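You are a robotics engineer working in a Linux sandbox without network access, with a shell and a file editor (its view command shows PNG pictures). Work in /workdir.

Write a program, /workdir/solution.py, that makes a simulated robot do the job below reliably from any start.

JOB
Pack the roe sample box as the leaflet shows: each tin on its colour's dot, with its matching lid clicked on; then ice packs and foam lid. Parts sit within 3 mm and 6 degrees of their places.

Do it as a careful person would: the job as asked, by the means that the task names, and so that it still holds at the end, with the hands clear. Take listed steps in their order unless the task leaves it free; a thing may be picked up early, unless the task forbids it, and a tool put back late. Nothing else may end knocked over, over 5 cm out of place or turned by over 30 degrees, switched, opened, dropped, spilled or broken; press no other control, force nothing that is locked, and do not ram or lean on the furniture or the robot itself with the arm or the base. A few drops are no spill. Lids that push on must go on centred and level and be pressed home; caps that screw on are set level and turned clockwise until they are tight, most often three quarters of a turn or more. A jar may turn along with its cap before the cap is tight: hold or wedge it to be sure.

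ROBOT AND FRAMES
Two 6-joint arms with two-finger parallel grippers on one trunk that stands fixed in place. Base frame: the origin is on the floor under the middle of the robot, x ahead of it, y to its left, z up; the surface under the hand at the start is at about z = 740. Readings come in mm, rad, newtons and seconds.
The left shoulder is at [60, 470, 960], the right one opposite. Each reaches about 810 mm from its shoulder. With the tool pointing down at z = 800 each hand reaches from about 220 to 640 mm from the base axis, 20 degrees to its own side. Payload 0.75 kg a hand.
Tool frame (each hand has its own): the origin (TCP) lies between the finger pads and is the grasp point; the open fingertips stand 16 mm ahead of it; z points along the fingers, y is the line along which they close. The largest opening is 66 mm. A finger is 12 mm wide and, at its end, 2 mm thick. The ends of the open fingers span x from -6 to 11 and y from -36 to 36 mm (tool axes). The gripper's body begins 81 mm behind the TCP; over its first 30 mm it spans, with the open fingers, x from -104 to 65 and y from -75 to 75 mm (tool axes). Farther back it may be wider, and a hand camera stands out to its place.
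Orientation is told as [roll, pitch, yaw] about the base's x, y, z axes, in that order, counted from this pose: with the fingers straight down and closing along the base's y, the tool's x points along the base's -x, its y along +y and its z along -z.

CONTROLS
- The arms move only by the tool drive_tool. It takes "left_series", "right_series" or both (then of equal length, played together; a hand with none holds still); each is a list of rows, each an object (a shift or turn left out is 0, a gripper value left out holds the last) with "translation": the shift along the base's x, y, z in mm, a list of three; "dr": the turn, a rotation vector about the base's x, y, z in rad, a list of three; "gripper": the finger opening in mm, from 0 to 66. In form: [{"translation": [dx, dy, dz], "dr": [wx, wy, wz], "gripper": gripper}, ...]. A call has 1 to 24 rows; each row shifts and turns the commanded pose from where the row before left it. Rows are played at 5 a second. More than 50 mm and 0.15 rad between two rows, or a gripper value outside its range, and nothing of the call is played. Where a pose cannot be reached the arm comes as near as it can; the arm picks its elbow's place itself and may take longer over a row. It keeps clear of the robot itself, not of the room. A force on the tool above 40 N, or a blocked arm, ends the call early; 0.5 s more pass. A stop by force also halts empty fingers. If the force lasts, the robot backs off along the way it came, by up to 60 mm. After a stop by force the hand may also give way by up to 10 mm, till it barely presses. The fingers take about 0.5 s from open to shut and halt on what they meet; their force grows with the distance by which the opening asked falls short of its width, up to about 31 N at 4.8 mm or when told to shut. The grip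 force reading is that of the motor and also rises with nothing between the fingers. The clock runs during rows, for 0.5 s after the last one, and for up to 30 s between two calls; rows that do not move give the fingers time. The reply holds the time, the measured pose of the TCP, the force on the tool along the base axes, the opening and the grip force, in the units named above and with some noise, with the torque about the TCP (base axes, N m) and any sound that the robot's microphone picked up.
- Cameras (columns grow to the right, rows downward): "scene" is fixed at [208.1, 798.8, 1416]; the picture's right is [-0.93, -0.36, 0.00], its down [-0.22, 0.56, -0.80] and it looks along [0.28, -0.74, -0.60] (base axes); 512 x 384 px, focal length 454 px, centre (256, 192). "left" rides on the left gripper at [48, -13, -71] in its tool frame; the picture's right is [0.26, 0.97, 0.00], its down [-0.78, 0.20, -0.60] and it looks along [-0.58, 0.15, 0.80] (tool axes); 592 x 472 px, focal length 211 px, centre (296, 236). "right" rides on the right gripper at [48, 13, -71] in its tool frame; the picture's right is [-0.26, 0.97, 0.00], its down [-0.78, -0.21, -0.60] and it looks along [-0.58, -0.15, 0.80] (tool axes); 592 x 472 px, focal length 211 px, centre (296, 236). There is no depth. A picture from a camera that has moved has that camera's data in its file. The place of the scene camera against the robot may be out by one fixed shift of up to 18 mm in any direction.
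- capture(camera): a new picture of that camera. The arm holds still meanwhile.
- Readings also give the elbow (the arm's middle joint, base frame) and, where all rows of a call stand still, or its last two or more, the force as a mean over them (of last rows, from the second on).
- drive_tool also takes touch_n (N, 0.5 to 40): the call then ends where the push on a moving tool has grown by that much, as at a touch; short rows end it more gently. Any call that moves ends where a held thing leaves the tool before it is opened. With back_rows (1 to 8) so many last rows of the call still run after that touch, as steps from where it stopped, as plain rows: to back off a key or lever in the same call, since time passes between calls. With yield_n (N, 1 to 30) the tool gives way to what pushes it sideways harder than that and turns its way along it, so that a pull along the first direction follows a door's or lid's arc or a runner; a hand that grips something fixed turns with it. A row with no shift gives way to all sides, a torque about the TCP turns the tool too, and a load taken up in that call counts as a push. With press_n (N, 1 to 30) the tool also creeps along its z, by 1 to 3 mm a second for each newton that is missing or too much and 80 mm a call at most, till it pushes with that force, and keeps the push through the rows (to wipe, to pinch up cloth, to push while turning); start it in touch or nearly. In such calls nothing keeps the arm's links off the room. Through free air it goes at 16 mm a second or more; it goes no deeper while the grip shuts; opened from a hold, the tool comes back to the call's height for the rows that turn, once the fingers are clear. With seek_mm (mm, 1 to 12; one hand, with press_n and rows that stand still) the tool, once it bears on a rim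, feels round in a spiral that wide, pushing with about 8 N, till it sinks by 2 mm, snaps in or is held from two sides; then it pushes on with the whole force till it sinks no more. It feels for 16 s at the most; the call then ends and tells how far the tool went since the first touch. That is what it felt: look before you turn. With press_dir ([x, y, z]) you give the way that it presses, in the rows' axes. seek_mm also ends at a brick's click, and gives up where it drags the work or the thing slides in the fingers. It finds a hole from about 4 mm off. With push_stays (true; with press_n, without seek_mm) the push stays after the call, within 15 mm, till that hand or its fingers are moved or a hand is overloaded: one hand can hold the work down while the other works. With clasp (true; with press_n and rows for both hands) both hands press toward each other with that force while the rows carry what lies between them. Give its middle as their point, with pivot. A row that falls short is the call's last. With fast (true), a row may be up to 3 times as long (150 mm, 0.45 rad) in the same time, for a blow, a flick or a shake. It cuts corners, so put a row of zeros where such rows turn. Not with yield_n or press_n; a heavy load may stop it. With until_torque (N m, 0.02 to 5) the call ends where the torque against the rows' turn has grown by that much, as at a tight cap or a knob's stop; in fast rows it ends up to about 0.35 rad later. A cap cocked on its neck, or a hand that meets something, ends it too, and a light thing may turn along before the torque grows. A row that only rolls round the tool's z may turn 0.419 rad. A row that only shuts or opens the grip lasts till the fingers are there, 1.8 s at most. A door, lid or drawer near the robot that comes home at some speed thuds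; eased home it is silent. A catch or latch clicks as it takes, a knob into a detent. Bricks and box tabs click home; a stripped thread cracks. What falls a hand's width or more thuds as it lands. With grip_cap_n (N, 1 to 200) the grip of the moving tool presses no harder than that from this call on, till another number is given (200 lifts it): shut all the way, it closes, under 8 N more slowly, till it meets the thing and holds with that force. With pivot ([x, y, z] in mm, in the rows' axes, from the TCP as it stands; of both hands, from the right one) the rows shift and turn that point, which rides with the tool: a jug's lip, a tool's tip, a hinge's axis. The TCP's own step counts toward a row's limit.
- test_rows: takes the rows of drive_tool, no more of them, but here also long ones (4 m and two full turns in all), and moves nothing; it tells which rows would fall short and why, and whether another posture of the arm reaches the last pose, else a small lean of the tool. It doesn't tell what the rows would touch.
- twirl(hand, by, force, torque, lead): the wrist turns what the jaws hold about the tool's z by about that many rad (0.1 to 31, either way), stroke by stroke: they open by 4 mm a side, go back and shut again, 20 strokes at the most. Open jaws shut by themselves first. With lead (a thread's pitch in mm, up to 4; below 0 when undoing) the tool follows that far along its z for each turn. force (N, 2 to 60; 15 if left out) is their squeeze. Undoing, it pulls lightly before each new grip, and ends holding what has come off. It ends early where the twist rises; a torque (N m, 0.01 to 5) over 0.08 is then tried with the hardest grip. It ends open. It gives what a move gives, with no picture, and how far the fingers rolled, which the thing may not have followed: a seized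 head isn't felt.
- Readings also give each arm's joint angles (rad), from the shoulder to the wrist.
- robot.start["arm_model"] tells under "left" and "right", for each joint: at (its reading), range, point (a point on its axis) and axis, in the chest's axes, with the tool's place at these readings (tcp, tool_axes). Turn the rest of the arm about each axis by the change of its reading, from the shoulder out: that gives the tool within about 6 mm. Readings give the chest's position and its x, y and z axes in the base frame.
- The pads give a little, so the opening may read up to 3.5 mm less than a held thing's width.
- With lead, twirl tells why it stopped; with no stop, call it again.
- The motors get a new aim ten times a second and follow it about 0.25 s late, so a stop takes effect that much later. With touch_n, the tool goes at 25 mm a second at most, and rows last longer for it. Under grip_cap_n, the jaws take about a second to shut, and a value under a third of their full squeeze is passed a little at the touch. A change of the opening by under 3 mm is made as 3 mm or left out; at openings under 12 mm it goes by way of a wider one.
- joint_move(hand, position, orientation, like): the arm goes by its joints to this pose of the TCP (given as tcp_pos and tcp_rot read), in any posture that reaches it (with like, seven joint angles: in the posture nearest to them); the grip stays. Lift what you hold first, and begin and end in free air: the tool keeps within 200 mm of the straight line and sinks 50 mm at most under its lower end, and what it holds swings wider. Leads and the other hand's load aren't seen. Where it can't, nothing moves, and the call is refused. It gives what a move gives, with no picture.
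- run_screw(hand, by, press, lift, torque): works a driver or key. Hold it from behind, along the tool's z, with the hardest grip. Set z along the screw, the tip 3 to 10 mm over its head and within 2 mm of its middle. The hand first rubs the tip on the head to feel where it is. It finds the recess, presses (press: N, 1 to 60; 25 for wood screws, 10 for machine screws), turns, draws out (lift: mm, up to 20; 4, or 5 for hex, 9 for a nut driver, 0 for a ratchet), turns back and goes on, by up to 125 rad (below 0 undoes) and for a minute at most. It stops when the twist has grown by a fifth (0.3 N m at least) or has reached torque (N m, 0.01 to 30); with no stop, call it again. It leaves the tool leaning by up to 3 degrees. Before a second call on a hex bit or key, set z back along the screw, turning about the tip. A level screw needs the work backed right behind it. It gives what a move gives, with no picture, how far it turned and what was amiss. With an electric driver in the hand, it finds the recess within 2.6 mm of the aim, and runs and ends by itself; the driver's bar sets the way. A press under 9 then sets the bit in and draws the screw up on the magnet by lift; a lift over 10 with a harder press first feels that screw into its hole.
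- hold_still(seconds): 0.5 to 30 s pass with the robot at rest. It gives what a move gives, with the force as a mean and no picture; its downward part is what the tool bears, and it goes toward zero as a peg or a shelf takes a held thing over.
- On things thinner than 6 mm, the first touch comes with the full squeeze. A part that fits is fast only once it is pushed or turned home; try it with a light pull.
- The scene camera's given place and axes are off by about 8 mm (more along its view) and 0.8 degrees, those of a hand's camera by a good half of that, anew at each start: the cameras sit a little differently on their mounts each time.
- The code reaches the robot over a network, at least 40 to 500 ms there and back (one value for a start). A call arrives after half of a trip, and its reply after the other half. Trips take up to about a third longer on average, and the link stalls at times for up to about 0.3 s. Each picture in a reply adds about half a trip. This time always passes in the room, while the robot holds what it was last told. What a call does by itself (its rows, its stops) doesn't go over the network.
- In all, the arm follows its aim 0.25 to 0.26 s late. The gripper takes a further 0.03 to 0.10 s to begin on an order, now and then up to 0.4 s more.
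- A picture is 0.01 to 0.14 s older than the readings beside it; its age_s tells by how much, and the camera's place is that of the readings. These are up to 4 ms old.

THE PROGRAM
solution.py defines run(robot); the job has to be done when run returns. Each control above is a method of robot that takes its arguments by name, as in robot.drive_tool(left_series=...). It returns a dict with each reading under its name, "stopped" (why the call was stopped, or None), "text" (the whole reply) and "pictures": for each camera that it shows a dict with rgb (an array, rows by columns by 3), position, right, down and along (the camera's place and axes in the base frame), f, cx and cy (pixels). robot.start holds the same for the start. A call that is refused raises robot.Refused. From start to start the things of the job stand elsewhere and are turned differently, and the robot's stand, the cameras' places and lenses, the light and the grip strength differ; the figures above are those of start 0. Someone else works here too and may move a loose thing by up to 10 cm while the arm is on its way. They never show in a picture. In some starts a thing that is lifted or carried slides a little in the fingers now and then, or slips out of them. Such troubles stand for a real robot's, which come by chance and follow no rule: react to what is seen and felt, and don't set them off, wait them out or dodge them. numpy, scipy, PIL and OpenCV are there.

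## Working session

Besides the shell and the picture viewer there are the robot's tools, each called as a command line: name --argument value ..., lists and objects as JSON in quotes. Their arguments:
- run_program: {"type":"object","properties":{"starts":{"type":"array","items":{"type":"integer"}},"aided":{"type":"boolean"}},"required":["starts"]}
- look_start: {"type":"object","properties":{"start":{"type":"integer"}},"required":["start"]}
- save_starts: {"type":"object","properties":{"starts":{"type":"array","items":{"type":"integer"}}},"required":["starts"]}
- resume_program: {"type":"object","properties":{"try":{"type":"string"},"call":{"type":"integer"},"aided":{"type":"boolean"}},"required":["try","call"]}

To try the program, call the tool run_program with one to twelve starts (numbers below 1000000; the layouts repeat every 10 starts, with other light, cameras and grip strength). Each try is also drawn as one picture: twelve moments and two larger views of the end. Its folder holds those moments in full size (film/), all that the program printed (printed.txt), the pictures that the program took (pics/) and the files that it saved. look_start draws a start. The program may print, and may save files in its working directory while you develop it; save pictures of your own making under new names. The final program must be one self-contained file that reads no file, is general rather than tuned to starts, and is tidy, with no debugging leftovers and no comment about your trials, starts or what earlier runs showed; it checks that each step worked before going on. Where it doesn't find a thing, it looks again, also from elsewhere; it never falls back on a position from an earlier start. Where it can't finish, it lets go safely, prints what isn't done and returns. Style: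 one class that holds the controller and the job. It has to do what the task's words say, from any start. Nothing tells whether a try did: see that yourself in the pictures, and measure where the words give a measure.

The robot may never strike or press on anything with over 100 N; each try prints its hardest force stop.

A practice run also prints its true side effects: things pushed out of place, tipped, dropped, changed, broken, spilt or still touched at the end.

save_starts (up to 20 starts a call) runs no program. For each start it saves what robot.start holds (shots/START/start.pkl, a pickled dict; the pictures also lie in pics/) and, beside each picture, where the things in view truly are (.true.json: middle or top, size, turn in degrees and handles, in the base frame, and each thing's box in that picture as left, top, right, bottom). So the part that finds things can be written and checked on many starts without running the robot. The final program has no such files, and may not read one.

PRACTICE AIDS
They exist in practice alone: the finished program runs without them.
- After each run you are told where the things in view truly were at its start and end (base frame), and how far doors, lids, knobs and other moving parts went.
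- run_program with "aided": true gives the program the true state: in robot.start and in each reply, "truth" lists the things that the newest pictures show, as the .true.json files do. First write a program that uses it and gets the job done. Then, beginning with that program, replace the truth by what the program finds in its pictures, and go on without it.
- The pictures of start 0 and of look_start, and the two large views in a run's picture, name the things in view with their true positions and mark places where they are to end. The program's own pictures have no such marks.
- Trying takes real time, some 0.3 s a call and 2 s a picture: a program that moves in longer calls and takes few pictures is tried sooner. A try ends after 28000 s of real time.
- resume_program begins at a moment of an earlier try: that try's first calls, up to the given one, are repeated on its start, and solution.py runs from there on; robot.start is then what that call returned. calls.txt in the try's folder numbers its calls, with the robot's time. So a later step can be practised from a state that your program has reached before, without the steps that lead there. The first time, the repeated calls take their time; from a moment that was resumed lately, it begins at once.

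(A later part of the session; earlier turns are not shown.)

```bash
cd /workdir && cat src/b_see.py src/b_things.py
```

```text
    # ------------------------------------------------------------------ the arms' geometry

    def links(self, hand, joints):
        """Origin and axes of each link, from the trunk to the tool."""
        point, axes = self.shoulder[hand], np.eye(3)
        frames = [(point, axes)]
        for k, (axis, angle) in enumerate(zip("zyyxyx", joints - np.array([0, 0, np.pi / 2, 0, 0, 0]))):
            if k == 2:
                point = point + axes @ UPPER_ARM
            elif k == 3:
                point = point + FOREARM * axes[:, 0]
            axes = axes @ turn(axis, angle)
            frames.append((point, axes))
        return frames

    def forward(self, hand, joints):
        point, axes = self.links(hand, joints)[-1]
        return pose(point + HAND_LENGTH * axes[:, 0], axes @ FLANGE)

    def joints_for(self, hand, tool):
        """Joint angles, elbow up, for one tool pose or a stack of them."""
        wrist = tool[..., :3, 3] - HAND_LENGTH * tool[..., :3, 2] - self.shoulder[hand]
        upper, kink = np.linalg.norm(UPPER_ARM), np.arctan2(UPPER_ARM[0], UPPER_ARM[2])
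        waist = np.arctan2(wrist[..., 1], wrist[..., 0])
        bend = np.arccos(np.clip(((wrist ** 2).sum(-1) - upper ** 2 - FOREARM ** 2) / (2 * upper * FOREARM), -1, 1))
        lift = (np.arctan2(np.hypot(wrist[..., 0], wrist[..., 1]), wrist[..., 2])
                - np.arctan2(FOREARM * np.sin(bend), upper + FOREARM * np.cos(bend)))
        forearm = Rotation.from_euler("ZY", np.stack([waist, lift + bend - np.pi / 2], -1)).as_matrix()
        m = np.swapaxes(forearm, -1, -2) @ tool[..., :3, :3] @ FLANGE.T
        return np.stack([waist, lift - kink, bend + kink, np.arctan2(m[..., 1, 0], -m[..., 2, 0]),
                         np.arccos(np.clip(m[..., 0, 0], -1, 1)), np.arctan2(m[..., 0, 1], m[..., 0, 2])], -1)

    # ------------------------------------------------------------------ calibration
    # One Kalman filter holds, for each arm, small errors of its links and joints and a local
    # remainder, and also a shift of the box. They explain how the truth differs from the readings.

    def start_calibration(self):
        links = np.tile([3.0, 3.0, 3.0, 0.008, 0.008, 0.008], 7)
        joints = np.outer([0.02, 0.02, 0.025, 0.04, 0.04, 0.04], [1.0, 0.15, 0.15]).ravel()
        self.remainder = np.array([0.7, 0.7, 0.7, 0.002, 0.002, 0.002])
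        arm = np.r_[links, joints, self.remainder]
        self.part = {hand: slice(k * len(arm), (k + 1) * len(arm)) for k, hand in enumerate(HANDS)}
        self.spread = np.diag(np.r_[arm, arm, 40.0, 40.0, 0.2] ** 2)
        self.errors = np.zeros(len(self.spread))
        self.last_sight = {}

    def sensitivity(self, hand, read, point):
        """How each error of the arm shifts and turns what rides on the tool, at a point."""
        joints = self.joints_for(hand, read)
        frames = self.links(hand, joints)

        def free(origin, axes):
            return np.block([[axes, np.cross(axes.T, point - origin).T], [np.zeros((3, 3)), axes]])

        columns = [free(*frame) for frame in frames]
        for frame, axis, angle in zip(frames[1:], (5, 4, 4, 3, 4, 3), joints):
            columns.append(np.outer(free(*frame)[:, axis], [1, np.sin(angle), np.cos(angle)]))
        return np.hstack(columns + [free(read[:3, 3], np.eye(3))])

    def true_pose(self, hand, read):
        return nudge(read, self.sensitivity(hand, read, read[:3, 3]) @ self.errors[self.part[hand]])

    def read_pose(self, hand, true):
        read = true
        for _ in range(4):
            read = nudge(read, between(self.true_pose(hand, read), true))
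        return read

    def tool(self, hand):
        return self.true_pose(hand, self.read[hand])

    def box_pose(self):
        return nudge(self.box_found, np.r_[self.errors[-3:-1], 0, 0, 0, self.errors[-1]])

    def aim_view(self, view):
        """Give a picture its camera's true pose. The local remainder fades as the hand moves on."""
        if view.hand in self.last_sight:
            step = between(self.last_sight[view.hand], view.read)
            keep = np.exp(-(np.linalg.norm(step[:3]) + 200 * np.linalg.norm(step[3:])) / 150)
            local = np.arange(self.part[view.hand].stop - 6, self.part[view.hand].stop)
            self.errors[local] *= keep
            self.spread[local] *= keep
            self.spread[:, local] *= keep
            self.spread[local, local] += (1 - keep ** 2) * self.remainder ** 2
        self.last_sight[view.hand] = view.read
        view.camera = self.true_pose(view.hand, view.read) @ self.mount[view.hand]

    def sight(self, view, kind, guess, reaches, start=None, hidden=None):
        """Fit the box, or a thing that stands level, allowing for the doubt about the camera's pose."""
        effect = np.zeros((6, len(self.errors)))
        effect[:, self.part[view.hand]] = -self.sensitivity(view.hand, view.read, guess[:3, 3])
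        if kind in ("box", "contents"):
            effect[[0, 1, 5], [-3, -2, -1]] = 1
            own = np.array([0.1, 0.1, 0.1, 0.0007, 0.0007, 0.0007]) * (1 if kind == "box" else 7)
        else:
            own = np.array([30, 30, 1.5 if kind == "tin" else 0.6, 0.006, 0.006, 0.3])
        prior = effect @ self.spread @ effect.T + np.diag(own ** 2)
        fit = self.fit(view, kind, guess, prior, reaches, start, hidden)
        fit.effect = effect
        return fit

    def learn(self, view, fit):
        """Take a good fit into the calibration; gives the thing's pose under the new one."""
        seen = inverse(view.camera) @ fit.pose
        gain = self.spread @ fit.effect.T @ np.linalg.inv(fit.prior)
        self.errors += gain @ fit.step
        self.spread -= gain @ (fit.prior - fit.spread) @ gain.T
        view.camera = self.true_pose(view.hand, view.read) @ self.mount[view.hand]
        return view.camera @ seen

    # ------------------------------------------------------------------ pictures

    def make_view(self, hand, picture):
        given = self.camera_pose(picture)
        self.read[hand] = given @ inverse(self.given_mount[hand])
        return Record(hand=hand, rgb=picture["rgb"].astype(np.float32) * self.balance[hand], read=self.read[hand],
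                      opening=self.opening[hand], f=picture["f"], camera=given, backdrop=None,
                      centre=np.array([picture["cx"], picture["cy"]]) - 0.5)

    @staticmethod
    def camera_pose(picture):
        axes = np.array([picture["right"], picture["down"], picture["along"]]).T
        return pose(picture["position"], Rotation.from_matrix(axes).as_matrix())

    @staticmethod
    def project(view, points):
        seen = carry(inverse(view.camera), points)
        return seen[..., :2] / np.maximum(seen[..., 2:], 1.0) * view.f + view.centre

    @staticmethod
    def sample(image, pixels, outside=0):
        pixels = np.clip(pixels, -9, 9999).astype(np.float32).reshape(len(pixels), -1, 2)
        return cv2.remap(image, pixels, None, cv2.INTER_LINEAR, borderMode=cv2.BORDER_CONSTANT, borderValue=outside)

    def from_above(self, view, mask, height, outside=0):
        """A mask of the picture, laid on the grid at a height."""
        return self.sample(mask.astype(np.float32), self.project(view, self.grid + [0, 0, height]), outside)

    @staticmethod
    def colours(view):
        """Masks of the table, of blue plastic and of white foam."""
        red, green, blue = cv2.split(cv2.GaussianBlur(view.rgb, (0, 0), 0.7) + 4)
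        blues = (blue > 1.27 * green) & (blue > 1.5 * red)
        table = (red < 0.8 * green) & (blue > 0.82 * green) & ~blues
        level = (cv2.blur(green * table, (121, 121)) + 1) / (cv2.blur(table.astype(np.float32), (121, 121)) + 0.011)
        pale = (np.minimum(red, blue) > 0.82 * green) & (green > 0.82 * red) & (green > 1.1 * level)
        return table & (green > 0.42 * level), blues, pale

    @staticmethod
    def soften(mask):
        return cv2.GaussianBlur(255 * mask.astype(np.float32), (0, 0), 0.8)

    def colour_of(self, view, kind, place, hidden):
        """The colour of a tin's roe, of a lid or of a dot; None if it is hidden or glares. Orange turns yellow where red is clipped."""
        height, radius = (0, 10) if kind == "dot" else (SIZE[kind][2], 16)
        points = np.vstack([ring(0, 0, height, share * radius, 24)[:, :3] for share in (0.3, 0.6, 0.8, 1.0)])
        pixels = self.project(view, carry(place, points))
        shown = self.sample(hidden, pixels, 1)[:, 0] == 0
        if shown.sum() < 20:
            return None
        red, green, blue = np.percentile(self.sample(view.rgb, pixels[shown])[:, 0], 30, axis=0) + 4
        if red - blue < 0.29 * red:
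            return "black" if red < 130 else None
        limit = 0.42 if kind == "tin" else 0.76 if red > 249 * self.balance[view.hand][0] else 0.64
        return "orange" if green - blue < limit * (red - blue) else "yellow"

    def cover_up(self, view, solids=(), margin=3):
        """Mask of what the fingers and some solids, given as (kind, pose), hide in a picture."""
        mask = np.zeros(view.rgb.shape[:2], np.uint8)
        tool = view.camera @ inverse(self.mount[view.hand])
        for side in (-1, 1):
            top, tip, end, inner = self.project(view, carry(tool, self.finger(side, view.opening)))
            far = [a + 2000 * (b - a) / np.linalg.norm(b - a) for a, b in ((end, inner), (tip, top))]
            cv2.fillPoly(mask, [np.array([tip, end] + far).round().astype(np.int32)], 1)
        for kind, place in solids:
            a, b, height = SIZE[kind]
            foot = ring(0, 0, 0, a, 24)[:, :3] if kind in ROUND else corners(a, b, 0)
            seen = carry(inverse(view.camera) @ place, np.vstack([foot, foot + [0, 0, height]]))
            front, behind = seen[seen[:, 2] >= 5], seen[seen[:, 2] < 5]
            if len(front):
                share = (front[:, None, 2:] - 5) / (front[:, None, 2:] - behind[None, :, 2:])
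                cuts = (front[:, None] + share * (behind[None] - front[:, None])).reshape(-1, 3)
                seen = np.vstack([front, cuts])
                pixels = seen[:, :2] / seen[:, 2:] * view.f + view.centre
                cv2.fillConvexPoly(mask, cv2.convexHull(pixels.round().astype(np.int32)), 1)
        return cv2.dilate(mask, np.ones((2 * margin + 1,) * 2, np.uint8))

    # ------------------------------------------------------------------ outlines and their fit

    @staticmethod
    def finger(side, opening):
        """Four points on a finger's outline: outer edge, both ends of the tip, inner edge."""
        points = np.array([[13.3, 18.6, -24.0], [4.8, 2.46, 16.0], [-4.8, 0.07, 15.75], [-22.5, 4.87, -34.0]])
        return (points + [0, opening / 2, 0]) * [1, side, 1]

    def outline(self, kind, eye, fine):
        """The edges of a thing that show from a point, in its own frame: its contour, or its sharpest ones."""
        if kind == "fingers":
            edges = []
            for side in (-1, 1):
                top, tip, end, inner = self.finger(side, WIDE)
                edges += [line(top, tip, 20, 3, way=side), line(tip - [0, 2.32 * side, 0], end, 8, 2, way=side),
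                          line(end, inner, 20, 3, way=side)]
            return np.vstack(edges)
        if kind == "contents":
            tops = {tuple(step.seat[:2, 3]): step for step in self.steps if step.done and step.kind in ROUND}
            return np.vstack([ring(*carry(step.seat, [0, 0, SIZE[step.kind][2]]), MARK[step.kind], thin=step.kind == "lid")
                              for step in tops.values()])
        if kind.endswith(" top"):
            edges = self.outline(kind[:-4], eye, fine)
            return edges[edges[:, 2] > SIZE[kind[:-4]][2] - 12.5]
        a, b, height = SIZE[kind]
        if kind in ROUND:
            return self.round_outline(kind, eye, fine)
        if kind == "pack":
            return self.block_outline(a, b, 0, height, eye, 2, (30, 14))
        if kind == "cover":
            return self.block_outline(a, b, 10, height, eye, 22, (60, 32))
        return self.box_outline(eye)

    @staticmethod
    def round_outline(kind, eye, fine):
        radius, _, height = SIZE[kind]
        top, foot = ring(0, 0, height, radius - 0.3, 72), ring(0, 0, 1.5 if kind == "tin" else 0.3, radius - 0.2, 72)
        facing = (top[:, :2] * (eye[:2] - top[:, :2])).sum(1) > 0
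        above = eye[2] > height / 2
        near, far = (top, foot) if above else (foot, top)
        edges = [far[facing]]
        if 0 < eye[2] < height:
            edges.append(near[facing])
        else:
            if fine:
                edges.append(ring(0, 0, height * above, (MARK if above else UNDERSIDE)[kind], 72, kind == "lid" and above))
            if kind == "lid" or not fine:
                edges.append(near[~facing])
        away = np.hypot(*eye[:2])
        if kind == "tin" and abs(eye[2] - height / 2) < 0.45 * away:
            edges += [ring(0, 0, level, radius, 72)[top[:, :2] @ eye[:2] > 0.4 * radius * away] for level in LABEL]
        for side in (-1, 1) if away > 1.3 * radius else ():
            x, y, _ = (radius - 0.2) * turn("z", np.arctan2(eye[1], eye[0]) + side * np.arccos(radius / away))[:, 0]
            edges.append(line((x, y, 0), (x, y, height), int(height / 4), 2, side))
        return np.vstack(edges)

    @staticmethod
    def block_outline(a, b, low, high, eye, inset, counts):
        top, foot = corners(a, b, high), corners(a, b, low)
        facing = [eye[1] > b, eye[0] < -a, eye[1] < -b, eye[0] > a]
        edges = []
        for k in range(4):
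            level = foot if facing[k] else top
            edges.append(line(level[k], level[(k + 1) % 4], counts[k % 2], inset))
            if facing[k] != facing[k - 1] and inset < 5:
                edges.append(line(foot[k], top[k], 12, inset, way=-1 if facing[k] else 1))
        return np.vstack(edges)

    def box_outline(self, eye):
        a, b, height = SIZE["box"]

        def through(edges, level):
            share = (level - edges[:, 2:3]) / (eye[2] - edges[:, 2:3])
            return edges[:, :2] + share * (eye[:2] - edges[:, :2])

        inside = []
        for x, y in POCKETS:
            dot = ring(x, y, BOX_FLOOR + 0.7, DOT_RADIUS, 36)
            inside.append(dot[np.hypot(*(through(dot, BOX_DECK) - [x, y]).T) < POCKET_RADIUS - 2])
            inside.append(ring(x, y, BOX_DECK, POCKET_RADIUS))
        for x in SLOTS:
            rim = corners(*SLOT_SIZE, BOX_DECK) + [x, 0, 0]
            inside += [line(rim[k - 1], rim[k], 6 if k % 2 else 24, 3) for k in range(4)]
        inside = np.vstack(inside)
        inside = inside[(abs(through(inside, height)) < [a - BOX_WALL - 2, b - BOX_WALL - 2]).all(1)]
        edges = [inside]
        for axes, half, other in [(turn("z", k * np.pi / 2), *((b, a) if k % 2 else (a, b))) for k in range(4)]:
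            for outward, middle in ((1, half - BOX_ROUNDING), (-1, half - BOX_WALL + BOX_ROUNDING)):
                across, above = outward * (eye @ axes[:, 0] - middle), eye[2] - height + BOX_ROUNDING
< truncated lines 277-364 >
...     steps = np.arange(-int(outer / CELL) - 1, int(outer / CELL) + 2) * CELL
        radius = np.hypot(*np.meshgrid(steps, steps))
        kernel = ((radius >= inner) & (radius <= outer)).astype(np.float32)
        return kernel / kernel.sum()

    def spot_box(self, view):
        """The box's rough pose by its six dots, and how clearly they show (0 to 6)."""
        high, low = view.rgb.max(2) + 4, view.rgb.min(2) + 4
        pale = (low > 0.72 * high) & (low > 0.4 * np.percentile(low, 98))
        shown = self.cover_up(view) == 0
        dotted = ~pale & shown & (view.rgb[..., 0] > 0.7 * view.rgb[..., 1])
        dots = (cv2.filter2D(self.from_above(view, dotted, TABLE + BOX_FLOOR), -1, self.disc(0, 13))
                * cv2.filter2D(self.from_above(view, pale, TABLE + BOX_FLOOR), -1, self.disc(21, 38)) ** 2)
        dots = cv2.GaussianBlur(dots, (0, 0), 1.0)
        best = (0.0, np.eye(4))
        for angle in np.radians(np.arange(-135, -44, 2)):
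            shifts = (np.array(POCKETS) @ turn("z", angle)[:2, :2].T / CELL).round().astype(int)
            score = sum(np.roll(dots, tuple(-shift), (0, 1)) for shift in shifts)
            cell = np.unravel_index(score.argmax(), score.shape)
            if score[cell] > best[0]:
                best = (score[cell], pose(self.grid[cell] + [0, 0, TABLE], turn("z", angle)))
        return best

    def sight_box(self, view, start=None):
        """Calibrate the arm by the box and by the tins in it. Gives whether enough of them showed."""
        hand = self.carried(view)
        marks, seen = [("box", hand + self.packed())], False
        if any(step.done and step.kind in ROUND for step in self.steps):
            marks.insert(0, ("contents", hand + [solid for solid in self.packed() if solid[0] not in ROUND]))
        for kind, solids in marks:
            hidden = self.cover_up(view, solids)
            fits = [self.sight(view, kind, self.box_pose(), reaches, start, hidden)
                    for reaches in ((10, 7, 4, 3, 2, 1.5), (4, 2, 1.5))]
            fit = max(fits, key=lambda one: one.count)
            if fit.count >= (20 if self.steps else 50) and fit.share > 0.5 and fit.surprise < 8:
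                self.learn(view, fit)
                seen = True
        return seen

    def loosen_box(self):
        """The box has some play between its stops: a touch may have shifted it."""
        self.spread[-3:, -3:] += np.diag([2.0, 2.0, 0.012]) ** 2

    def prepare(self, view):
        """Sort a picture's pixels: by colour, and by what the hand and the box hide."""
        view.masks = self.colours(view)
        view.hidden = self.cover_up(view, self.carried(view))
        view.boxed = self.cover_up(view, self.carried(view) + [("box", self.box_pose())])

    def sight_standing(self, view, kind, guess, search):
        """Fit a thing that stands on the table, within so many mm of a guess."""
        table, blue, pale = view.masks
        view.backdrop = self.soften(~pale if kind == "cover" else table | blue | (view.boxed > 0))
        span = np.clip(search / self.range_to(view, guess) * view.f / 100, 4, 24)
        rough = self.sight(view, kind, guess, (round(span), round(span * 0.7), 3), hidden=view.boxed).pose
        view.backdrop = None
        eye, middle = carry(inverse(self.box_pose()), [view.camera[:3, 3], guess[:3, 3]])[:, :2]
        before_box = (np.minimum(abs(middle), eye * np.sign(middle)) > SIZE["box"][:2]).any()
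        hidden = view.hidden if before_box else view.boxed
        fit = max((self.sight(view, kind, guess, reaches, start, hidden)
                   for start, reaches in ((rough, (2, 1.5)), (rough, (5, 3, 2, 1.5)), (guess, (4, 2, 1.5)))),
                  key=lambda one: one.count * (one.surprise < 6))
        fit.kind, fit.colour = kind, self.colour_of(view, kind, fit.pose, hidden) if kind in ROUND else None
        least = 0.2 if kind == "cover" else 0.4
        fit.sound = fit.share > (0.5 if kind == "tin" else 0.62) and fit.shown > least and fit.surprise < 6
        return fit

    def sight_thing(self, view, kind, guess, search=6.0):
        """The same, but what is taken for a tin may turn out to be a lid that stands farther off."""
        fits = [self.sight_standing(view, kind, guess, search)]
        if kind == "tin":
            ray = carry(fits[0].pose, [0, 0, SIZE["tin"][2]]) - view.camera[:3, 3]
            shift = ray * (SIZE["lid"][2] - SIZE["tin"][2]) / ray[2]
            fits.append(self.sight_standing(view, "lid", upright(pose(shift) @ fits[0].pose, TABLE), search))
        return max(fits, key=lambda one: one.sound * one.share)

    def below(self, view, slant):
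        """The cells of the grid that a camera sees steeply."""
        eye = view.camera[:3, 3]
        return np.linalg.norm(self.grid[..., :2] - eye[:2], axis=2) < slant * (eye[2] - TABLE)

    def spot_table(self, views):
        """The part of the grid that is surely table: what most steep views agree on, and all between."""
        ayes, votes = np.zeros((2, *self.bare.shape))
        for view in views:
            shown = self.below(view, 0.9) & (self.from_above(view, view.boxed == 0, TABLE) > 0.5)
            ayes += shown & (self.from_above(view, view.masks[0], TABLE) > 0.5)
            votes += shown
        agreed = ((ayes >= 2) & (ayes > 0.7 * votes)).astype(np.uint8)
        agreed = cv2.morphologyEx(agreed, cv2.MORPH_OPEN, np.ones((9, 9))) | self.footprint("box", self.box_pose(), 40)
        labels = cv2.connectedComponents(agreed)[1]
        largest = labels == 1 + np.bincount(labels.ravel())[1:].argmax()
        return cv2.fillConvexPoly(0 * agreed, cv2.convexHull(cv2.findNonZero(largest.astype(np.uint8))), 1) > 0

    def spot_things(self, view):
        """The tins, lids and ice packs that stand on the table in a picture."""
        table, blue, _ = view.masks
        shown = view.boxed == 0
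        steep = self.below(view, 1.6)
        solid, guesses = ~table & ~blue & shown, []
        for kind in ROUND:
            radius, _, height = SIZE[kind]
            foot = np.minimum(*(self.from_above(view, solid | ~shown, TABLE + z, 1) for z in (height / 2, height)))
            around = np.maximum(*(self.from_above(view, ~solid & shown, TABLE + z) for z in (0, height)))
            filled = cv2.filter2D(foot, -1, self.disc(0, radius - 1))
            score = filled + cv2.filter2D(around, -1, self.disc(radius + 1, radius + 7))
            top = cv2.filter2D(self.from_above(view, solid, TABLE + height), -1, self.disc(0, radius))
            score *= (filled > 0.8) & (top > 0.7) & steep
            for cell in np.argwhere((score > 1.3) & (score == cv2.dilate(score, np.ones((17, 17))))):
                guesses.append((kind, pose(self.grid[tuple(cell)] + [0, 0, TABLE])))
        foot = (self.from_above(view, blue & shown, TABLE + SIZE["pack"][2])
                * self.from_above(view, blue | ~shown, TABLE + 10, 1) > 0.5) & steep
        count, labels = cv2.connectedComponents(cv2.morphologyEx(foot.astype(np.uint8), cv2.MORPH_CLOSE, np.ones((3, 3))))
        for label in range(1, count):
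            middle, sides, angle = cv2.minAreaRect(self.grid[labels == label][:, :2].astype(np.float32))
            if 95 < max(sides) < 150 and 10 < min(sides) < 45:
                guesses.append(("pack", pose([*middle, TABLE], turn("z", np.radians(angle + 90 * (sides[1] > sides[0]))))))
        found = []
        for fit in sorted((self.sight_thing(view, *guess) for guess in guesses), key=lambda one: -one.share):
            whole = fit.kind == "pack" or fit.shown > 0.6 and (fit.colour or fit.kind == "lid")
            if fit.sound and whole and all(distance(fit.pose, other.pose) > 28 for other in found):
                found.append(fit)
        return found

    def take_stock(self, view):
        """Bring the list of things on the table up to date with a picture."""
        self.prepare(view)
        table, _, pale = (mask & (view.boxed == 0) for mask in view.masks)
        self.bare |= self.from_above(view, table, TABLE) > 0.5
        self.pale |= self.from_above(view, pale, TABLE + SIZE["cover"][2]) > 0.5
        for thing in self.things:
            middle = ring(0, 0, SIZE[thing.kind][2] / 2, 8, 12)[:, :3]
            if (self.sample(table.astype(np.float32), self.project(view, carry(thing.pose, middle))) > 0.5).all():
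                thing.doubt += 1 / self.range_to(view, thing.pose) ** 2
        for fit in self.spot_things(view):
            self.enter(view, fit)
        self.things = [thing for thing in self.things if thing.doubt < 0.3 * thing.weight]

    def enter(self, view, fit):
        """Add a sighting to the list. Records that stand on the same spot are one thing."""
        same = [thing for thing in self.things if thing.kind != "cover"
                and distance(thing.pose, fit.pose) < (42 if (thing.kind in ROUND) == (fit.kind in ROUND) else 28)]
        if not same:
            same = [Record(votes=Counter(), weight=0.0, doubt=0.0)]
            self.things += same
        thing, *others = sorted(same, key=lambda one: -one.weight)
        for other in others:
            thing.votes += other.votes
            self.forget(other)
        self.note(thing, view, fit)

    def stand(self, thing, place):
        """List a thing that has come to stand on the table."""
        self.bare &= ~self.footprint(thing.kind, upright(place, TABLE))
        self.things.append(Record(kind=thing.kind, colour=thing.colour, pose=upright(place, TABLE), weight=0.05, doubt=0.0,
                                  votes=Counter({(thing.kind, thing.colour): 0.1})))

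    def forget(self, thing):
        self.things = [other for other in self.things if other is not thing]

    @staticmethod
    def range_to(view, place):
        return np.linalg.norm(view.camera[:3, 3] - place[:3, 3]) / 100

    def note(self, thing, view, fit):
        """Take a sighting into a thing's record: a near one counts for more, and so does a late one."""
        weight = 2 * fit.share ** 4 * (fit.shown / self.range_to(view, fit.pose)) ** 2
        first = all(kind != fit.kind for kind, _ in thing.votes)
        thing.votes[fit.kind, fit.colour] += weight if fit.colour or fit.kind not in ROUND else weight / 100
        thing.kind, thing.colour = thing.votes.most_common(1)[0][0]
        if thing.kind == fit.kind and (weight > 0.6 * thing.weight or first):
            thing.pose, thing.weight = upright(fit.pose, TABLE), min(weight, 0.1)
        thing.doubt = 0.0

    def sight_held(self, view):
        """Measure how the held thing sits in the fingers, where it may have slid. Gives whether it was found.

        The foam lid's outline hardly tells of a shift along its length, and its weight doesn't pull that way.
        """
        held, tool = self.held, view.camera @ inverse(self.mount[view.hand])
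        guess, best = tool @ held.pose, Record(share=0.0, count=0)
        along = 0.2 if held.kind == "cover" else 1.5
        for slide, reaches in ((1, (4, 2, 1.5)), (2, (10, 6, 4, 2, 1.5)), (4, (24, 16, 8, 4, 2, 1.5))):
            prior = play_about(guess, tool[:3, 3], [along * slide, 0.6, 1.5 * slide, 0.012, 0.04 * slide, 0.012])
            fit = self.fit(view, held.kind, guess, prior, reaches)
            if fit.count > 1.2 * best.count:
                best = fit
        if best.share > 0.5:
            held.pose = inverse(tool) @ best.pose
        return best.share > 0.5

    def sight_seated(self, view, step):
        """Measure where a thing has come to rest in the box, by its top. Gives its pose in the box, or None."""
        guess = self.box_pose() @ step.seat
        prior = np.diag(np.square([3, 3, 4, 0.08, 0.08, 0.001 if step.kind in ROUND else 0.03]))
        fits = [self.fit(view, step.kind + " top", guess, prior, reaches, raised(guess, height))
                for height in (0, step.gate / 2, step.gate) for reaches in ((3, 2, 1.5), (8, 4, 2, 1.5))]
        fit = max(fits, key=lambda one: one.count)
        return inverse(self.box_pose()) @ fit.pose if fit.share > 0.6 and fit.count > 24 else None

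    def packed(self):
        """What is in the box, as a list of solids."""
        return [(step.kind, self.box_pose() @ step.found) for step in self.steps if step.found is not None]

    def known(self, without=None):
        """What is in the box and on the table, as a list of solids."""
        return self.packed() + [(thing.kind, thing.pose) for thing in self.things if thing is not without]

    def carried(self, view):
        """What the hand holds in a picture, as a list of solids."""
        if self.held is None or self.held.hand != view.hand:
            return []
        return [(self.held.kind, view.camera @ inverse(self.mount[view.hand]) @ self.held.pose)]

    def spot_cover(self, views):
        """Find the foam lid as a pale oblong on the table, and the leaflet as what else is pale behind the box."""
        pale = self.pale & ~self.bare
        signs = pale - 1.5 * self.bare.astype(np.float32)
        steps = np.arange(-84, 85) * CELL
        best = (0.0, None)
        for angle in np.radians(np.arange(0, 180, 3)):
            along, across = abs(np.tensordot(turn("z", -angle)[:2, :2], np.meshgrid(steps, steps, indexing="ij"), 1))
            outside = np.maximum(along - SIZE["cover"][0], across - SIZE["cover"][1])
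            inner, border = (outside < -4).astype(np.float32), ((outside > 4) & (outside < 20)).astype(np.float32)
            score = cv2.filter2D(signs, -1, inner / inner.sum() - 0.5 * border / border.sum(), borderType=cv2.BORDER_CONSTANT)
            cell = np.unravel_index(score.argmax(), score.shape)
            if score[cell] > best[0]:
                best = (score[cell], pose(self.grid[cell] + [0, 0, TABLE], turn("z", angle)))
        self.things = [thing for thing in self.things if thing.kind != "cover"]
        if best[0] > 0.8:
            cover = Record(kind="cover", colour=None, pose=best[1], votes=Counter(), weight=0.01, doubt=0.0)
            self.things.append(cover)
            pale &= ~self.footprint("cover", cover.pose, 40)
            for view in views:
                fit = self.sight_thing(view, "cover", best[1], 15)
                if fit.sound and fit.shown > 0.6:
                    self.note(cover, view, fit)
        pale &= self.grid[..., 0] > self.box_pose()[0, 3] + SIZE["box"][1] + 30
        sheet = cv2.morphologyEx(pale.astype(np.uint8), cv2.MORPH_CLOSE, np.ones((9, 9)))
        sheet = cv2.morphologyEx(sheet, cv2.MORPH_OPEN, np.ones((25, 25)))
        self.leaflet = np.minimum(LEAFLET_SLOPE * CELL * cv2.distanceTransform(sheet, cv2.DIST_L2, 3), LEAFLET_HEIGHT)

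    def footprint(self, kind, place, margin=0.0):
        """The cells of the grid under a thing."""
        along, across = np.moveaxis(abs((self.grid - place[:3, 3]) @ place[:3, :2]), -1, 0)
        a, b, _ = SIZE[kind]
        return np.hypot(along, across) < a + margin if kind in ROUND else (along < a + margin) & (across < b + margin)
```

```bash
cd /workdir && sed -n 270,370p src/b_see.py
```

```text
            inside += [line(rim[k - 1], rim[k], 6 if k % 2 else 24, 3) for k in range(4)]
        inside = np.vstack(inside)
        inside = inside[(abs(through(inside, height)) < [a - BOX_WALL - 2, b - BOX_WALL - 2]).all(1)]
        edges = [inside]
        for axes, half, other in [(turn("z", k * np.pi / 2), *((b, a) if k % 2 else (a, b))) for k in range(4)]:
            for outward, middle in ((1, half - BOX_ROUNDING), (-1, half - BOX_WALL + BOX_ROUNDING)):
                across, above = outward * (eye @ axes[:, 0] - middle), eye[2] - height + BOX_ROUNDING
                if across < -5:
                    slant = BOX_ROUNDING / np.hypot(across, above)
                    x, z = middle + outward * above * slant, height - BOX_ROUNDING - across * slant
                    edges.append(line(axes @ (x, -other, z), axes @ (x, other, z), int(other / (3 if outward > 0 else 6)), 28))
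        return np.vstack(edges)

    def find_edges(self, image, pixels, normals, thin, reach):
        """Offset and strength of the best edge across each point. In a mask, only edges that rise outward."""
        offsets = np.arange(-reach - 2, reach + 2.01, 0.5)
        profile = self.sample(image, pixels[:, None] + offsets[:, None] * normals[:, None])
        slope = profile[:, 4:-2] - profile[:, 2:-4]
        if slope.ndim == 3:
            grey = profile.sum(2) / 2
            sides = grey[:, 3:-3] - np.array([grey[:, :-6], grey[:, 6:]])
            stroke = np.sqrt(np.maximum(sides[0] * sides[1], 0))
            slope = np.where(thin[:, None], stroke, np.linalg.norm(slope, axis=2))
        offsets, inner = offsets[4:-4], slope[:, 1:-1]
        peaks = (inner >= slope[:, :-2]) & (inner > slope[:, 2:])
        best = np.argmax(np.sqrt(np.maximum(inner, 0)) * peaks * np.exp(-0.5 * (offsets / reach) ** 2), 1)
        rows = np.arange(len(pixels))
        before, peak, after = (slope[rows, best + k] for k in range(3))
        shift = np.clip(0.5 * (before - after) / np.minimum(before - 2 * peak + after, -1e-6), -1, 1)
        return offsets[best] + 0.5 * shift, peak * peaks[rows, best]

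    def fit(self, view, kind, guess, prior, reaches, start=None, hidden=None):
        """Fit a thing's outline to a picture's edges, from coarse to fine.

        The search begins at start, or at the guess; prior is the covariance of the step from the guess.
        Wide searches go by a mask that is low on the thing: by an ice pack's blue, or by view.backdrop if there is one.
        """
        hidden = self.cover_up(view) if hidden is None else hidden
        backdrop = self.soften(~self.colours(view)[1]) if kind.startswith("pack") else view.backdrop
        weight = np.linalg.inv(prior)
        step = between(guess, guess if start is None else start)
        result = Record(prior=prior, spread=prior, share=0.0, count=0, shown=0.0)
        for reach in reaches:
            place = nudge(guess, step)
            coarse = backdrop is not None and reach > 2
            edges = self.outline(kind, carry(inverse(place), view.camera[:3, 3]), not coarse)
            points = carry(place, edges[:, :3])
            pixels = self.project(view, points)
            along = self.project(view, points + 0.1 * edges[:, 3:6] @ place[:3, :3].T) - pixels
            normals = np.c_[-along[:, 1], along[:, 0]] / (np.linalg.norm(along, axis=1, keepdims=True) + 1e-9)
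            shown = ((pixels > reach + 2) & (pixels < np.array(hidden.shape[::-1]) - reach - 3)).all(1)
            shown &= (self.sample(hidden, pixels, 1)[:, 0] == 0) & (carry(inverse(view.camera), points)[:, 2] > 15)
            if shown.sum() < 12:
                result.share, result.count = 0.0, 0
                break
            points, pixels, normals = points[shown], pixels[shown], normals[shown]
            offsets, strength = self.find_edges(backdrop if coarse else view.rgb, pixels, normals, edges[shown, 6], reach)
            strong = strength > 8
            slopes = np.stack([((self.project(view, points + move) - pixels) * normals).sum(1) / size
                               for move, size in [(0.01 * e, 0.01) for e in np.eye(3)]
                               + [(1e-4 * np.cross(e, points - place[:3, 3]), 1e-4) for e in np.eye(3)]], 1)
            change, noise = np.zeros(6), max(0.6, 0.35 * reach)
            for scale in (reach, reach / 2, reach / 4, reach / 4, reach / 6, reach / 6):
                trust = strong / (1 + ((offsets - slopes @ change) / max(scale, 0.4)) ** 2) ** 2 / noise ** 2
                spread = np.linalg.inv(slopes.T * trust @ slopes + weight)
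                change = spread @ (slopes.T * trust @ offsets - weight @ step)
            step = step + change
            good = strong & (abs(offsets - slopes @ change) < 0.6)
            result.spread, result.share, result.count, result.shown = spread, good.mean(), good.sum(), shown.mean()
        result.step, result.pose, result.surprise = step, nudge(guess, step), np.sqrt(step @ weight @ step)
        return result

    # ------------------------------------------------------------------ finding things

    def calibrate_camera(self, hand, views):
        """White balance, by what is brightest and least green, and the camera's true place, by the open fingers' outline."""
        pixels = np.vstack([view.rgb[::4, ::4].reshape(-1, 3) for view in views])
        pixels = pixels[pixels.max(1) < 250]
        whiteness = pixels.min(1) - 4 * abs(pixels @ [0.5, -1, 0.5])
        white = np.median(pixels[whiteness > np.percentile(whiteness, 97)], 0)
        gain = (white.mean() / white).astype(np.float32)
        self.balance[hand] = self.balance[hand] * gain
        for view in views:
            view.rgb = view.rgb * gain
        stack = np.stack([view.rgb for view in views])
        bright = np.sort(stack.max(3), 0)[-2]
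        blend = Record(**{**vars(views[0]), "camera": self.given_mount[hand], "rgb": stack.mean(0),
                          "backdrop": cv2.GaussianBlur(4 * np.clip(bright, 60, 100), (0, 0), 1.0)})
        prior = play_about(np.eye(4), blend.camera[:3, 3], [8.0] * 3 + [0.006] * 3)
        fit = self.fit(blend, "fingers", np.eye(4), prior, (45, 30, 15, 8, 4, 2, 2), hidden=0 * bright.astype(np.uint8))
        self.mount[hand] = inverse(fit.pose) @ self.given_mount[hand]
        return fit.share > 0.6

    def disc(self, inner, outer):
        steps = np.arange(-int(outer / CELL) - 1, int(outer / CELL) + 2) * CELL
        radius = np.hypot(*np.meshgrid(steps, steps))
        kernel = ((radius >= inner) & (radius <= outer)).astype(np.float32)
        return kernel / kernel.sum()

    def spot_box(self, view):
        """The box's rough pose by its six dots, and how clearly they show (0 to 6)."""
```

```bash
cd /workdir && cat src/c_move.py src/d_plan.py
```

```text
    # ------------------------------------------------------------------ moving

    def keep_readings(self, reply):
        self.reply = reply
        self.snaps += "snap" in reply["text"]
        for hand in HANDS:
            turned = Rotation.from_euler("xyz", reply[hand + "_tcp_rot"]).as_matrix()
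            self.read[hand] = pose(reply[hand + "_tcp_pos"], turned) @ TOOL_DOWN
            self.opening[hand] = reply[hand + "_opening"]

    def play(self, hand, rows, **options):
        """Play rows, in as many calls as they need. Gives the reason for a stop, or None."""
        for first in range(0, len(rows), 24):
            self.keep_readings(self.robot.drive_tool(**{hand + "_series": rows[first:first + 24]}, **options))
            if self.reply["stopped"]:
                self.slack[hand] = np.zeros(6)
                break
        if self.slipped():
            raise RuntimeError("it slipped out of the fingers")
        return self.reply["stopped"]

    def slipped(self):
        return self.held is not None and self.opening[self.held.hand] < GRASP[self.held.kind][1] - 6

    def follow(self, hand, path, rest=0, **options):
        """Lead the tool through true poses, taking up the slack of each joint that turns back."""
        before, taken = self.read[hand], self.slack[hand]
        joints, rows = self.joints_for(hand, before), []
        for goal in path:
            ahead = self.joints_for(hand, self.read_pose(hand, goal))
            self.slack[hand] = np.clip(self.slack[hand] + 3 * (ahead - joints), -SLACK, SLACK)
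            aim = self.forward(hand, ahead + self.slack[hand] - taken)
            step = between(before, aim)
            count = int(max(np.linalg.norm(step[:3]) / 45, np.linalg.norm(step[3:]) / 0.14)) + 1
            rows += [{"translation": (step[:3] / count).tolist(), "dr": (step[3:] / count).tolist()}] * count
            joints, before = ahead, aim
        return self.play(hand, rows + [{}] * rest, **options)

    def straight(self, start, end, stride):
        step = between(start, end)
        count = int(max(np.linalg.norm(step[:3]), 300 * np.linalg.norm(step[3:])) / stride) + 1
        return [nudge(start, step * k / count) for k in range(1, count + 1)]

    def swing(self, hand, start, end, stride=35):
        """A path round the shoulder's axis, on which the wrist doesn't wind up."""
        def polar(tool):
            x, y, _ = tool[:3, 3] - self.shoulder[hand]
            bearing = np.arctan2(y, x)
            twist = wrap(np.arctan2(-tool[0, 1], tool[1, 1]) - bearing)
            rest = Rotation.from_matrix(turn("z", -bearing - twist) @ tool[:3, :3] @ TOOL_DOWN[:3, :3]).as_rotvec()
            return np.r_[np.hypot(x, y), tool[2, 3], bearing, twist, rest]

        first, last = polar(start), polar(end)
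        scale = np.r_[1, 1, max(first[0], last[0]), [280] * 4]
        path = []
        for radius, z, bearing, twist, *rest in np.linspace(first, last, int(np.linalg.norm((last - first) * scale) / stride) + 2)[1:]:
            x, y, _ = self.shoulder[hand] + radius * turn("z", bearing)[:, 0]
            path.append(pose([x, y, z], turn("z", bearing + twist) @ Rotation.from_rotvec(rest).as_matrix()) @ TOOL_DOWN)
        return path

    def detour(self, hand, path):
        """The path, bent up and toward the robot if it comes near the leaflet."""
        points, solids = self.gripper_points(self.opening[hand]), [PLINTH]
        if self.held and self.held.hand == hand:
            points = np.vstack([points, carry(self.held.pose, self.rim(self.held.kind))])
        bulge = abs(np.sin(np.linspace(0, np.pi, len(path) + 1)))[1:] ** 0.7
        paths = [np.array([pose([-back * b, 0, back * b / 2]) @ tool for b, tool in zip(bulge, path)]) for back in (0, 40, 80)]

        def risk(tools):
            gaps = self.clearance(np.vstack([carry(tool, points) for tool in tools]), solids).reshape(len(tools), -1).min(1)
            return (np.maximum(20 - gaps, 0) ** 2).sum() + 400 * np.isinf(self.strain(hand, tools)).sum()

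        return list(min(paths, key=risk))

    def glide(self, hand, goal, stride=12, **options):
        return self.follow(hand, self.straight(self.tool(hand), goal, stride), **options)

    def lower(self, hand, goal):
        """Bring the fingers over a pose and then down to it, by the readings. Gives whether they got there."""
        for _ in range(12):
            miss = between(self.tool(hand), goal)[:3]
            aside = np.hypot(*miss[:2])
            if aside < 2.8 and miss[2] > -1.5:
                return True
            down = 0 if aside > 4 else np.clip(miss[2], -10, 0)
            if self.push(hand) > 16 or self.creep(hand, [*miss[:2], down]):
                break
        return False

    def push(self, hand):
        """How hard the tool bears down, the joints' friction included."""
        return self.reply[hand + "_wrist_force"][2]

    def grip(self, hand, opening, **options):
        self.play(hand, [{"gripper": float(opening)}, {}], **options)

    def capture(self, hand):
        return self.make_view(hand, self.robot.capture(camera=hand)["pictures"][hand])

    def look(self, hand):
        view = self.capture(hand)
        self.aim_view(view)
        return view

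    def creep(self, hand, shift, **options):
        """A short straight step. It has no turn in it, for the wrist follows small turns badly."""
        read = self.read[hand]
        change = self.joints_for(hand, pose(shift) @ read) - self.joints_for(hand, read)
        self.slack[hand] = np.clip(self.slack[hand] + change, -SLACK, SLACK)
        count = int(np.linalg.norm(shift) / 6) + 1
        return self.play(hand, [{"translation": (np.array(shift) / count).tolist()}] * count, **options)

    def bearing(self, hand, point):
        return np.arctan2(*(point[:2] - self.shoulder[hand][:2])[::-1])

    @staticmethod
    def fingertip(tool):
        """The point with which the closed fingertips bear on something level."""
        return carry(tool, [0 if abs(tool[2, 0]) < 0.1 else -np.copysign(4.8, tool[2, 0]), 0, TIP])

    def lowest(self, tool):
        """Height of the lowest point of the fingers and of what they hold."""
        points = np.array([[0.0, 0.0, TIP]])
        if self.held:
            a, b, height = SIZE[self.held.kind]
            points = np.vstack([points] + [carry(self.held.pose, corners(a, b, z)) for z in (0, height)])
        return carry(tool, points)[:, 2].min()

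    def travel(self, hand, goal):
        """Go up, across and down to a pose, with the other arm out of the way."""
        for other in set(HANDS) - {hand} - self.parked:
            self.park(other)
        self.parked.discard(hand)
        self.cross(hand, goal)

    def cross(self, hand, goal):
        start = self.tool(hand)
        level = CLEAR + (SIZE["cover"][2] if any(kind == "cover" for kind, _ in self.packed()) else 0)
        first, last = (raised(tool, max(level - self.lowest(tool), 0)) for tool in (start, goal))
        if np.linalg.norm(between(start, goal) * [1, 1, 0, 100, 100, 100]) < 15:
            first = last = start if start[2, 3] > goal[2, 3] else goal
        rise = self.straight(start, first, 20)
        stop = self.follow(hand, rise + rise[-1:] + self.detour(hand, self.swing(hand, first, last)), rest=1)
        if not stop and last[2, 3] > goal[2, 3] + 1:
            stop = self.glide(hand, goal, rest=1)
        if stop:
            raise RuntimeError(f"the {hand} arm was stopped: {stop}")

    def park(self, hand):
        self.cross(hand, pointing([*(self.shoulder[hand][:2] + [290, 0]), TABLE + 240], 0, 0))
        self.parked.add(hand)

    def push_direction(self, hand):
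        """The way to shift the aim so that the soft arm pushes straight down, in mm for each newton."""
        tip = carry(self.read[hand], [0, 0, TIP])
        frames = self.links(hand, self.joints_for(hand, self.read[hand]))[1:]
        levers = np.array([np.cross(axes[:, k], tip - origin) for (origin, axes), k in zip(frames, (2, 1, 1, 0, 1, 0))])
        return -levers.T @ (levers[:, 2] / STIFFNESS) / 1000

    # ------------------------------------------------------------------ planning

    @staticmethod
    def gripper_points(opening):
        """Points on the outside of the gripper, in the tool's frame."""
        points = []
        for back in (0, 6, 12, 18, 26, 40, 56, 72):
            inner, outer, thick = np.minimum([4.8 + 0.35 * back, 4.8 + 0.21 * back, 2.4 + 0.4 * back], [25, 20, 28])
            for side in (-1, 1):
                points += [(x * inner, side * (opening / 2 + 0.1 * back), TIP - back) for x in (-1, 1)]
                points += [(x * outer, side * (opening / 2 + thick), TIP - back) for x in (-1, 0, 1)]
        points += [(x, y, z) for x in (-25, 25) for y in range(-75, 76, 15) for z in (-72, -110)]
        points += [(x, y, z) for x, z in ((42, -68), (60, -68), (65, -88), (65, -111)) for y in (-24, -8, 8, 24)]
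        points += [(x, y, z) for x, z in ((-60, -81), (-85, -81), (-104, -90), (-115, -115)) for y in (-24, 0, 24)]
        return np.array(points + [(x, y, -170) for x in (-35, 35) for y in (-35, 35)], float)

    @staticmethod
    def rim(kind):
        """Points round a thing's underside."""
        a, b, _ = SIZE[kind]
        edges = [ring(0, 0, 0, a, 12)] if kind in ROUND else [line(*corners(a, b, 0)[[k - 1, k]], 9) for k in range(4)]
        return np.vstack(edges)[:, :3]

    def solids(self, things):
        """The plinth, the box and some things as upright solids: (pose, half length, half width, height, corner radius)."""
        box, (a, b, height) = self.box_pose(), SIZE["box"]
        solids = [PLINTH, (box, a, b, BOX_DECK, 0)]
        for side in (-1, 1):
            solids.append((box @ pose([side * (a - BOX_WALL / 2), 0, 0]), BOX_WALL / 2, b, height, 0))
            solids.append((box @ pose([0, side * (b - BOX_WALL / 2), 0]), a, BOX_WALL / 2, height, 0))
        for kind, place in things:
            solids.append((place, *SIZE[kind], SIZE[kind][0] if kind in ROUND else 0))
            if kind == "cover":
                solids.append((place, *HANDLE, 0))
        return solids

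    def obstacles(self, without=None):
        return self.solids(self.known(without))

    def cells(self, points):
        """The cells of the grid under some points, as an index."""
        return tuple(np.clip(((points[:, :2] - self.grid[0, 0, :2]) / CELL).astype(int), 0, np.array(self.bare.shape) - 1).T)

    def clearance(self, points, solids):
        """How far each point is from the nearest solid or the leaflet; 25 at the most."""
        sheet = self.leaflet[self.cells(points)]
        gaps = np.where(sheet > 0, np.minimum((points[:, 2] - TABLE - sheet) / LEAFLET_SLOPE, 25), 25)
        for place, a, b, height, radius in solids:
            near = (points[:, 2] < place[2, 3] + height + 25) & (abs(points[:, :2] - place[:2, 3]) < np.hypot(a, b) + 25).all(1)
            local = (points[near] - place[:3, 3]) @ place[:3, :3]
            over = abs(local[:, :2]) - [a - radius, b - radius]
            aside = np.linalg.norm(np.maximum(over, 0), axis=1) + np.minimum(over.max(1), 0) - radius
            above = local[:, 2] - height
            gap = np.hypot(np.maximum(aside, 0), np.maximum(above, 0)) + np.minimum(np.maximum(aside, above), 0)
            gaps[near] = np.minimum(gaps[near], gap)
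        return gaps

    def strain(self, hand, tools):
        """How hard each of some poses is for the arm; infinite where it is out of reach."""
        joints = self.joints_for(hand, tools)
        margin = np.minimum(joints - JOINT_LOW, JOINT_HIGH - joints).min(-1)
        stretch = np.maximum(1.3 - joints[..., 2], 0)
        cost = 0.06 / (np.maximum(margin, 0) + 0.04) + 0.2 * (joints[..., 3] ** 2 + joints[..., 5] ** 2) + 6 * stretch ** 2
        return np.where(margin > 0, cost, np.inf)

    def rate(self, hand, places, holds, opening, solids):
        """Cost of the tool's pose for each place of a thing (rows) and each hold on it (columns)."""
        tools = (places[:, None] @ holds[None]).reshape(-1, 4, 4)
        cost = np.maximum(self.strain(hand, tools), self.strain(hand, raised(tools, 85)))
        able = np.isfinite(cost)
        if able.any():
            points = self.gripper_points(opening) @ np.swapaxes(tools[able, :3, :3], 1, 2) + tools[able, None, :3, 3]
            gaps = self.clearance(points.reshape(-1, 3), solids).reshape(points.shape[:2]).min(1)
            free = (gaps > 0) & (points[..., 2].min(1) > TABLE)
            cost[able] += np.where(free, 10 / (np.maximum(gaps, 0) + 2), np.inf)
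        return cost.reshape(len(places), len(holds))

    @staticmethod
    def alike(kind, place, free=False):
        """The poses in which a thing looks the same, or with free, those of any heading."""
        count = 24 if kind in ROUND or free else 2
        return np.array([place @ pose(rotation=turn("z", 2 * np.pi * k / count)) for k in range(count)])

    @staticmethod
    def holds(kind):
        """Ways to take a thing: the tool's poses on it before and after the grip has aligned it, and their costs."""
        tilts = np.radians(np.arange(0 if kind in ROUND else -45, 51, 5))
        slides = (0, -20, 20, -40, 40) if kind == "pack" else (0, -15, 15) if kind == "cover" else (0,)
        sides = np.radians((0, -8, 8, -16, 16) if kind == "pack" else (0,))
        ways = [(tilt, slide, side) for tilt in tilts for slide in slides for side in sides]
        ways += [(np.radians(tilt), slide, 0) for tilt, slide in OVERTURNED if kind in ROUND]
        before = [pointing([slide, 0, GRASP[kind][0]], 0, tilt, side) for tilt, slide, side in ways]
        after = [pointing([slide, 0, GRASP[kind][0]], 0, tilt) for tilt, slide, _ in ways]
        return np.array(before), np.array(after), np.array([2 * t ** 2 + abs(s) / 12 + 40 * abs(a) for t, s, a in ways])

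    def due(self):
        """The open steps of the first kind that isn't all in; among them the order is free."""
        left = [step for step in self.steps if not step.done]
        return [step for step in left if step.kind == left[0].kind]

    def rate_seat(self, hand, step, holds):
        """The poses in which a thing can take its seat, and the cost of each of them with each hold."""
        places = self.alike(step.kind, self.box_pose() @ step.seat)
        return places, self.rate(hand, places, holds, step.opening, self.obstacles())

    def seating(self, colour):
        """For each hand, the cost of seating a thing of the kind that is due with each hold."""
        steps = [step for step in self.due() if step.colour == colour]
        after = self.holds(steps[0].kind)[1]
        return {hand: np.min([self.rate_seat(hand, step, after)[1].min(0) for step in steps], 0) for hand in HANDS}

    def choose_grasp(self, kind, place, solids, seating, opening=None):
        """The best way to take a thing. For a change of grip on the way, a hold that leans a little reaches widest."""
        (before, after, costs), opening = self.holds(kind), opening or GRASP[kind][2]
        relay = RELAY_COST + 20 * (np.arccos(np.clip(-after[:, 2, 2], -1, 1)) - 0.35) ** 2
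        places, best = self.alike(kind, place), Record(cost=np.inf, hand=None, direct=False)
        for hand in HANDS:
            total = self.rate(hand, places, before, opening, solids) + costs + np.minimum(seating[hand], relay)
            total += 40 * abs(places[:, 2, 1:2])
            which, way = np.unravel_index(total.argmin(), total.shape)
            if total[which, way] < best.cost:
                best = Record(cost=total[which, way], hand=hand, place=places[which], hold=before[way],
                              opening=opening, draw=0, direct=seating[hand][way] < relay[way])
        return best

    def choose_draw(self, kind, place, solids, seating):
        """The best way to draw a thing with a fingertip to where it can be taken."""
        leans = np.radians(np.mgrid[-40:41:20, 15:61:5, -30:31:10].reshape(3, -1).T)
        best = Record(cost=np.inf)
        for start in self.alike(kind, place):
            tip = carry(start, DRAW[kind])
            holds = {hand: inverse(start) @ np.array([pointing(tip, self.bearing(hand, tip) + twist, tilt, side)
                                                      for twist, tilt, side in leans]) for hand in HANDS}
            costs = {hand: 0 for hand in HANDS}
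            for length in range(0, 220, 20):
                end = start @ pose([-length, 0, 0])
                costs = {hand: np.maximum(costs[hand], self.rate(hand, end[None], holds[hand], 0, solids)[0]) for hand in HANDS}
                hand = min(HANDS, key=lambda one: costs[one].min())
                cost, rim = costs[hand].min() + length / 20, carry(end, self.rim(kind))
                if cost >= best.cost or self.clearance(rim, solids).min() < 6 or not self.table[self.cells(rim)].all():
                    break
                cost += self.choose_grasp(kind, end, solids, seating).cost
                if cost < best.cost:
                    best = Record(cost=cost, hand=hand, place=start, hold=holds[hand][costs[hand].argmin()], opening=0, draw=length)
        return best

    def free_spots(self, kind):
        """Points on the bare table, and how much room each leaves round a thing."""
        bare = cv2.morphologyEx(self.bare.astype(np.uint8), cv2.MORPH_CLOSE, np.ones((5, 5)))
        room = CELL * cv2.distanceTransform(bare & self.table, cv2.DIST_L2, 3)[::8, ::8].ravel()
        points = self.grid[::8, ::8].reshape(-1, 3) + [0, 0, TABLE]
        grown = [(place, a + 50, b + 50, height, radius + 50) for place, a, b, height, radius in self.obstacles()]
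        room = np.minimum(room, self.clearance(points, grown) + 50) - SIZE[kind][1]
        return points[room > 18], room[room > 18]

    def choose_spot(self):
        """A free spot on the table for the held thing, from which it can best go on to its seat; else where it came from."""
        held, solids, seating = self.held, self.obstacles(), self.seating(self.held.colour)
        (points, room), (_, after, hold_costs) = self.free_spots(held.kind), self.holds(held.kind)
        if not len(points):
            return held.origin

        def ease(hand, holds):
            facing = np.array([pose(point, turn("z", self.bearing(hand, point))) for point in points])
            tools = (facing[:, None] @ holds).reshape(-1, 4, 4)
            return np.maximum(self.strain(hand, tools), self.strain(hand, raised(tools, 85))).reshape(len(points), -1)

        promise = ease(held.hand, self.alike(held.kind, np.eye(4)) @ inverse(held.pose)).min(1) + 60 / room
        onward = {hand: hold_costs + np.minimum(seating[hand], RELAY_COST * (1 + (hand == held.hand))) for hand in HANDS}
        promise += np.min([(ease(hand, after) + onward[hand]).min(1) for hand in HANDS], 0)
        best, tried, rim = (np.inf, held.origin), 0, self.rim(held.kind)
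        for point in points[np.argsort(promise)[:100]]:
            places = self.alike(held.kind, pose(point), free=True)
            costs = self.rate(held.hand, places, inverse(held.pose)[None], GRASP[held.kind][2], solids)[:, 0]
            costs += [20 / gap if gap > 12 else np.inf for gap in (self.clearance(carry(p, rim), solids).min() for p in places)]
            for which in np.argsort(costs)[:1 if held.kind in ROUND else 8]:
                if costs[which] < best[0]:
                    grasp = self.choose_grasp(held.kind, places[which], solids, seating)
                    onward = grasp.cost if grasp.direct or grasp.hand != held.hand else min(grasp.cost + RELAY_COST, 100)
                    best = min(best, (costs[which] + onward, places[which]), key=lambda one: one[0])
                    tried += 1
            if tried > 24 and best[0] < RELAY_COST or tried > 100:
                break
        return best[1]

    def viewpoint(self, hand, target, height, twist=0.0):
        """A pose from which the hand's camera has a point in its clear field, as steeply as it can; or None."""
        for tilt in np.radians(np.arange(0, 56, 5)):
            bearing = self.bearing(hand, target) + twist
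            tool = pointing([0, 0, 0], bearing, tilt)
            ray = (tool @ self.mount[hand])[:3, :3] @ [0, -0.6, 1]
            tool[:3, 3] = target + ray * height / ray[2] - tool[:3, :3] @ self.mount[hand][:3, 3]
            gaps = self.clearance(carry(tool, self.gripper_points(WIDE)), self.obstacles())
            if self.strain(hand, tool) < 2.5 and gaps.min() > 20:
                return tool
        return None
```

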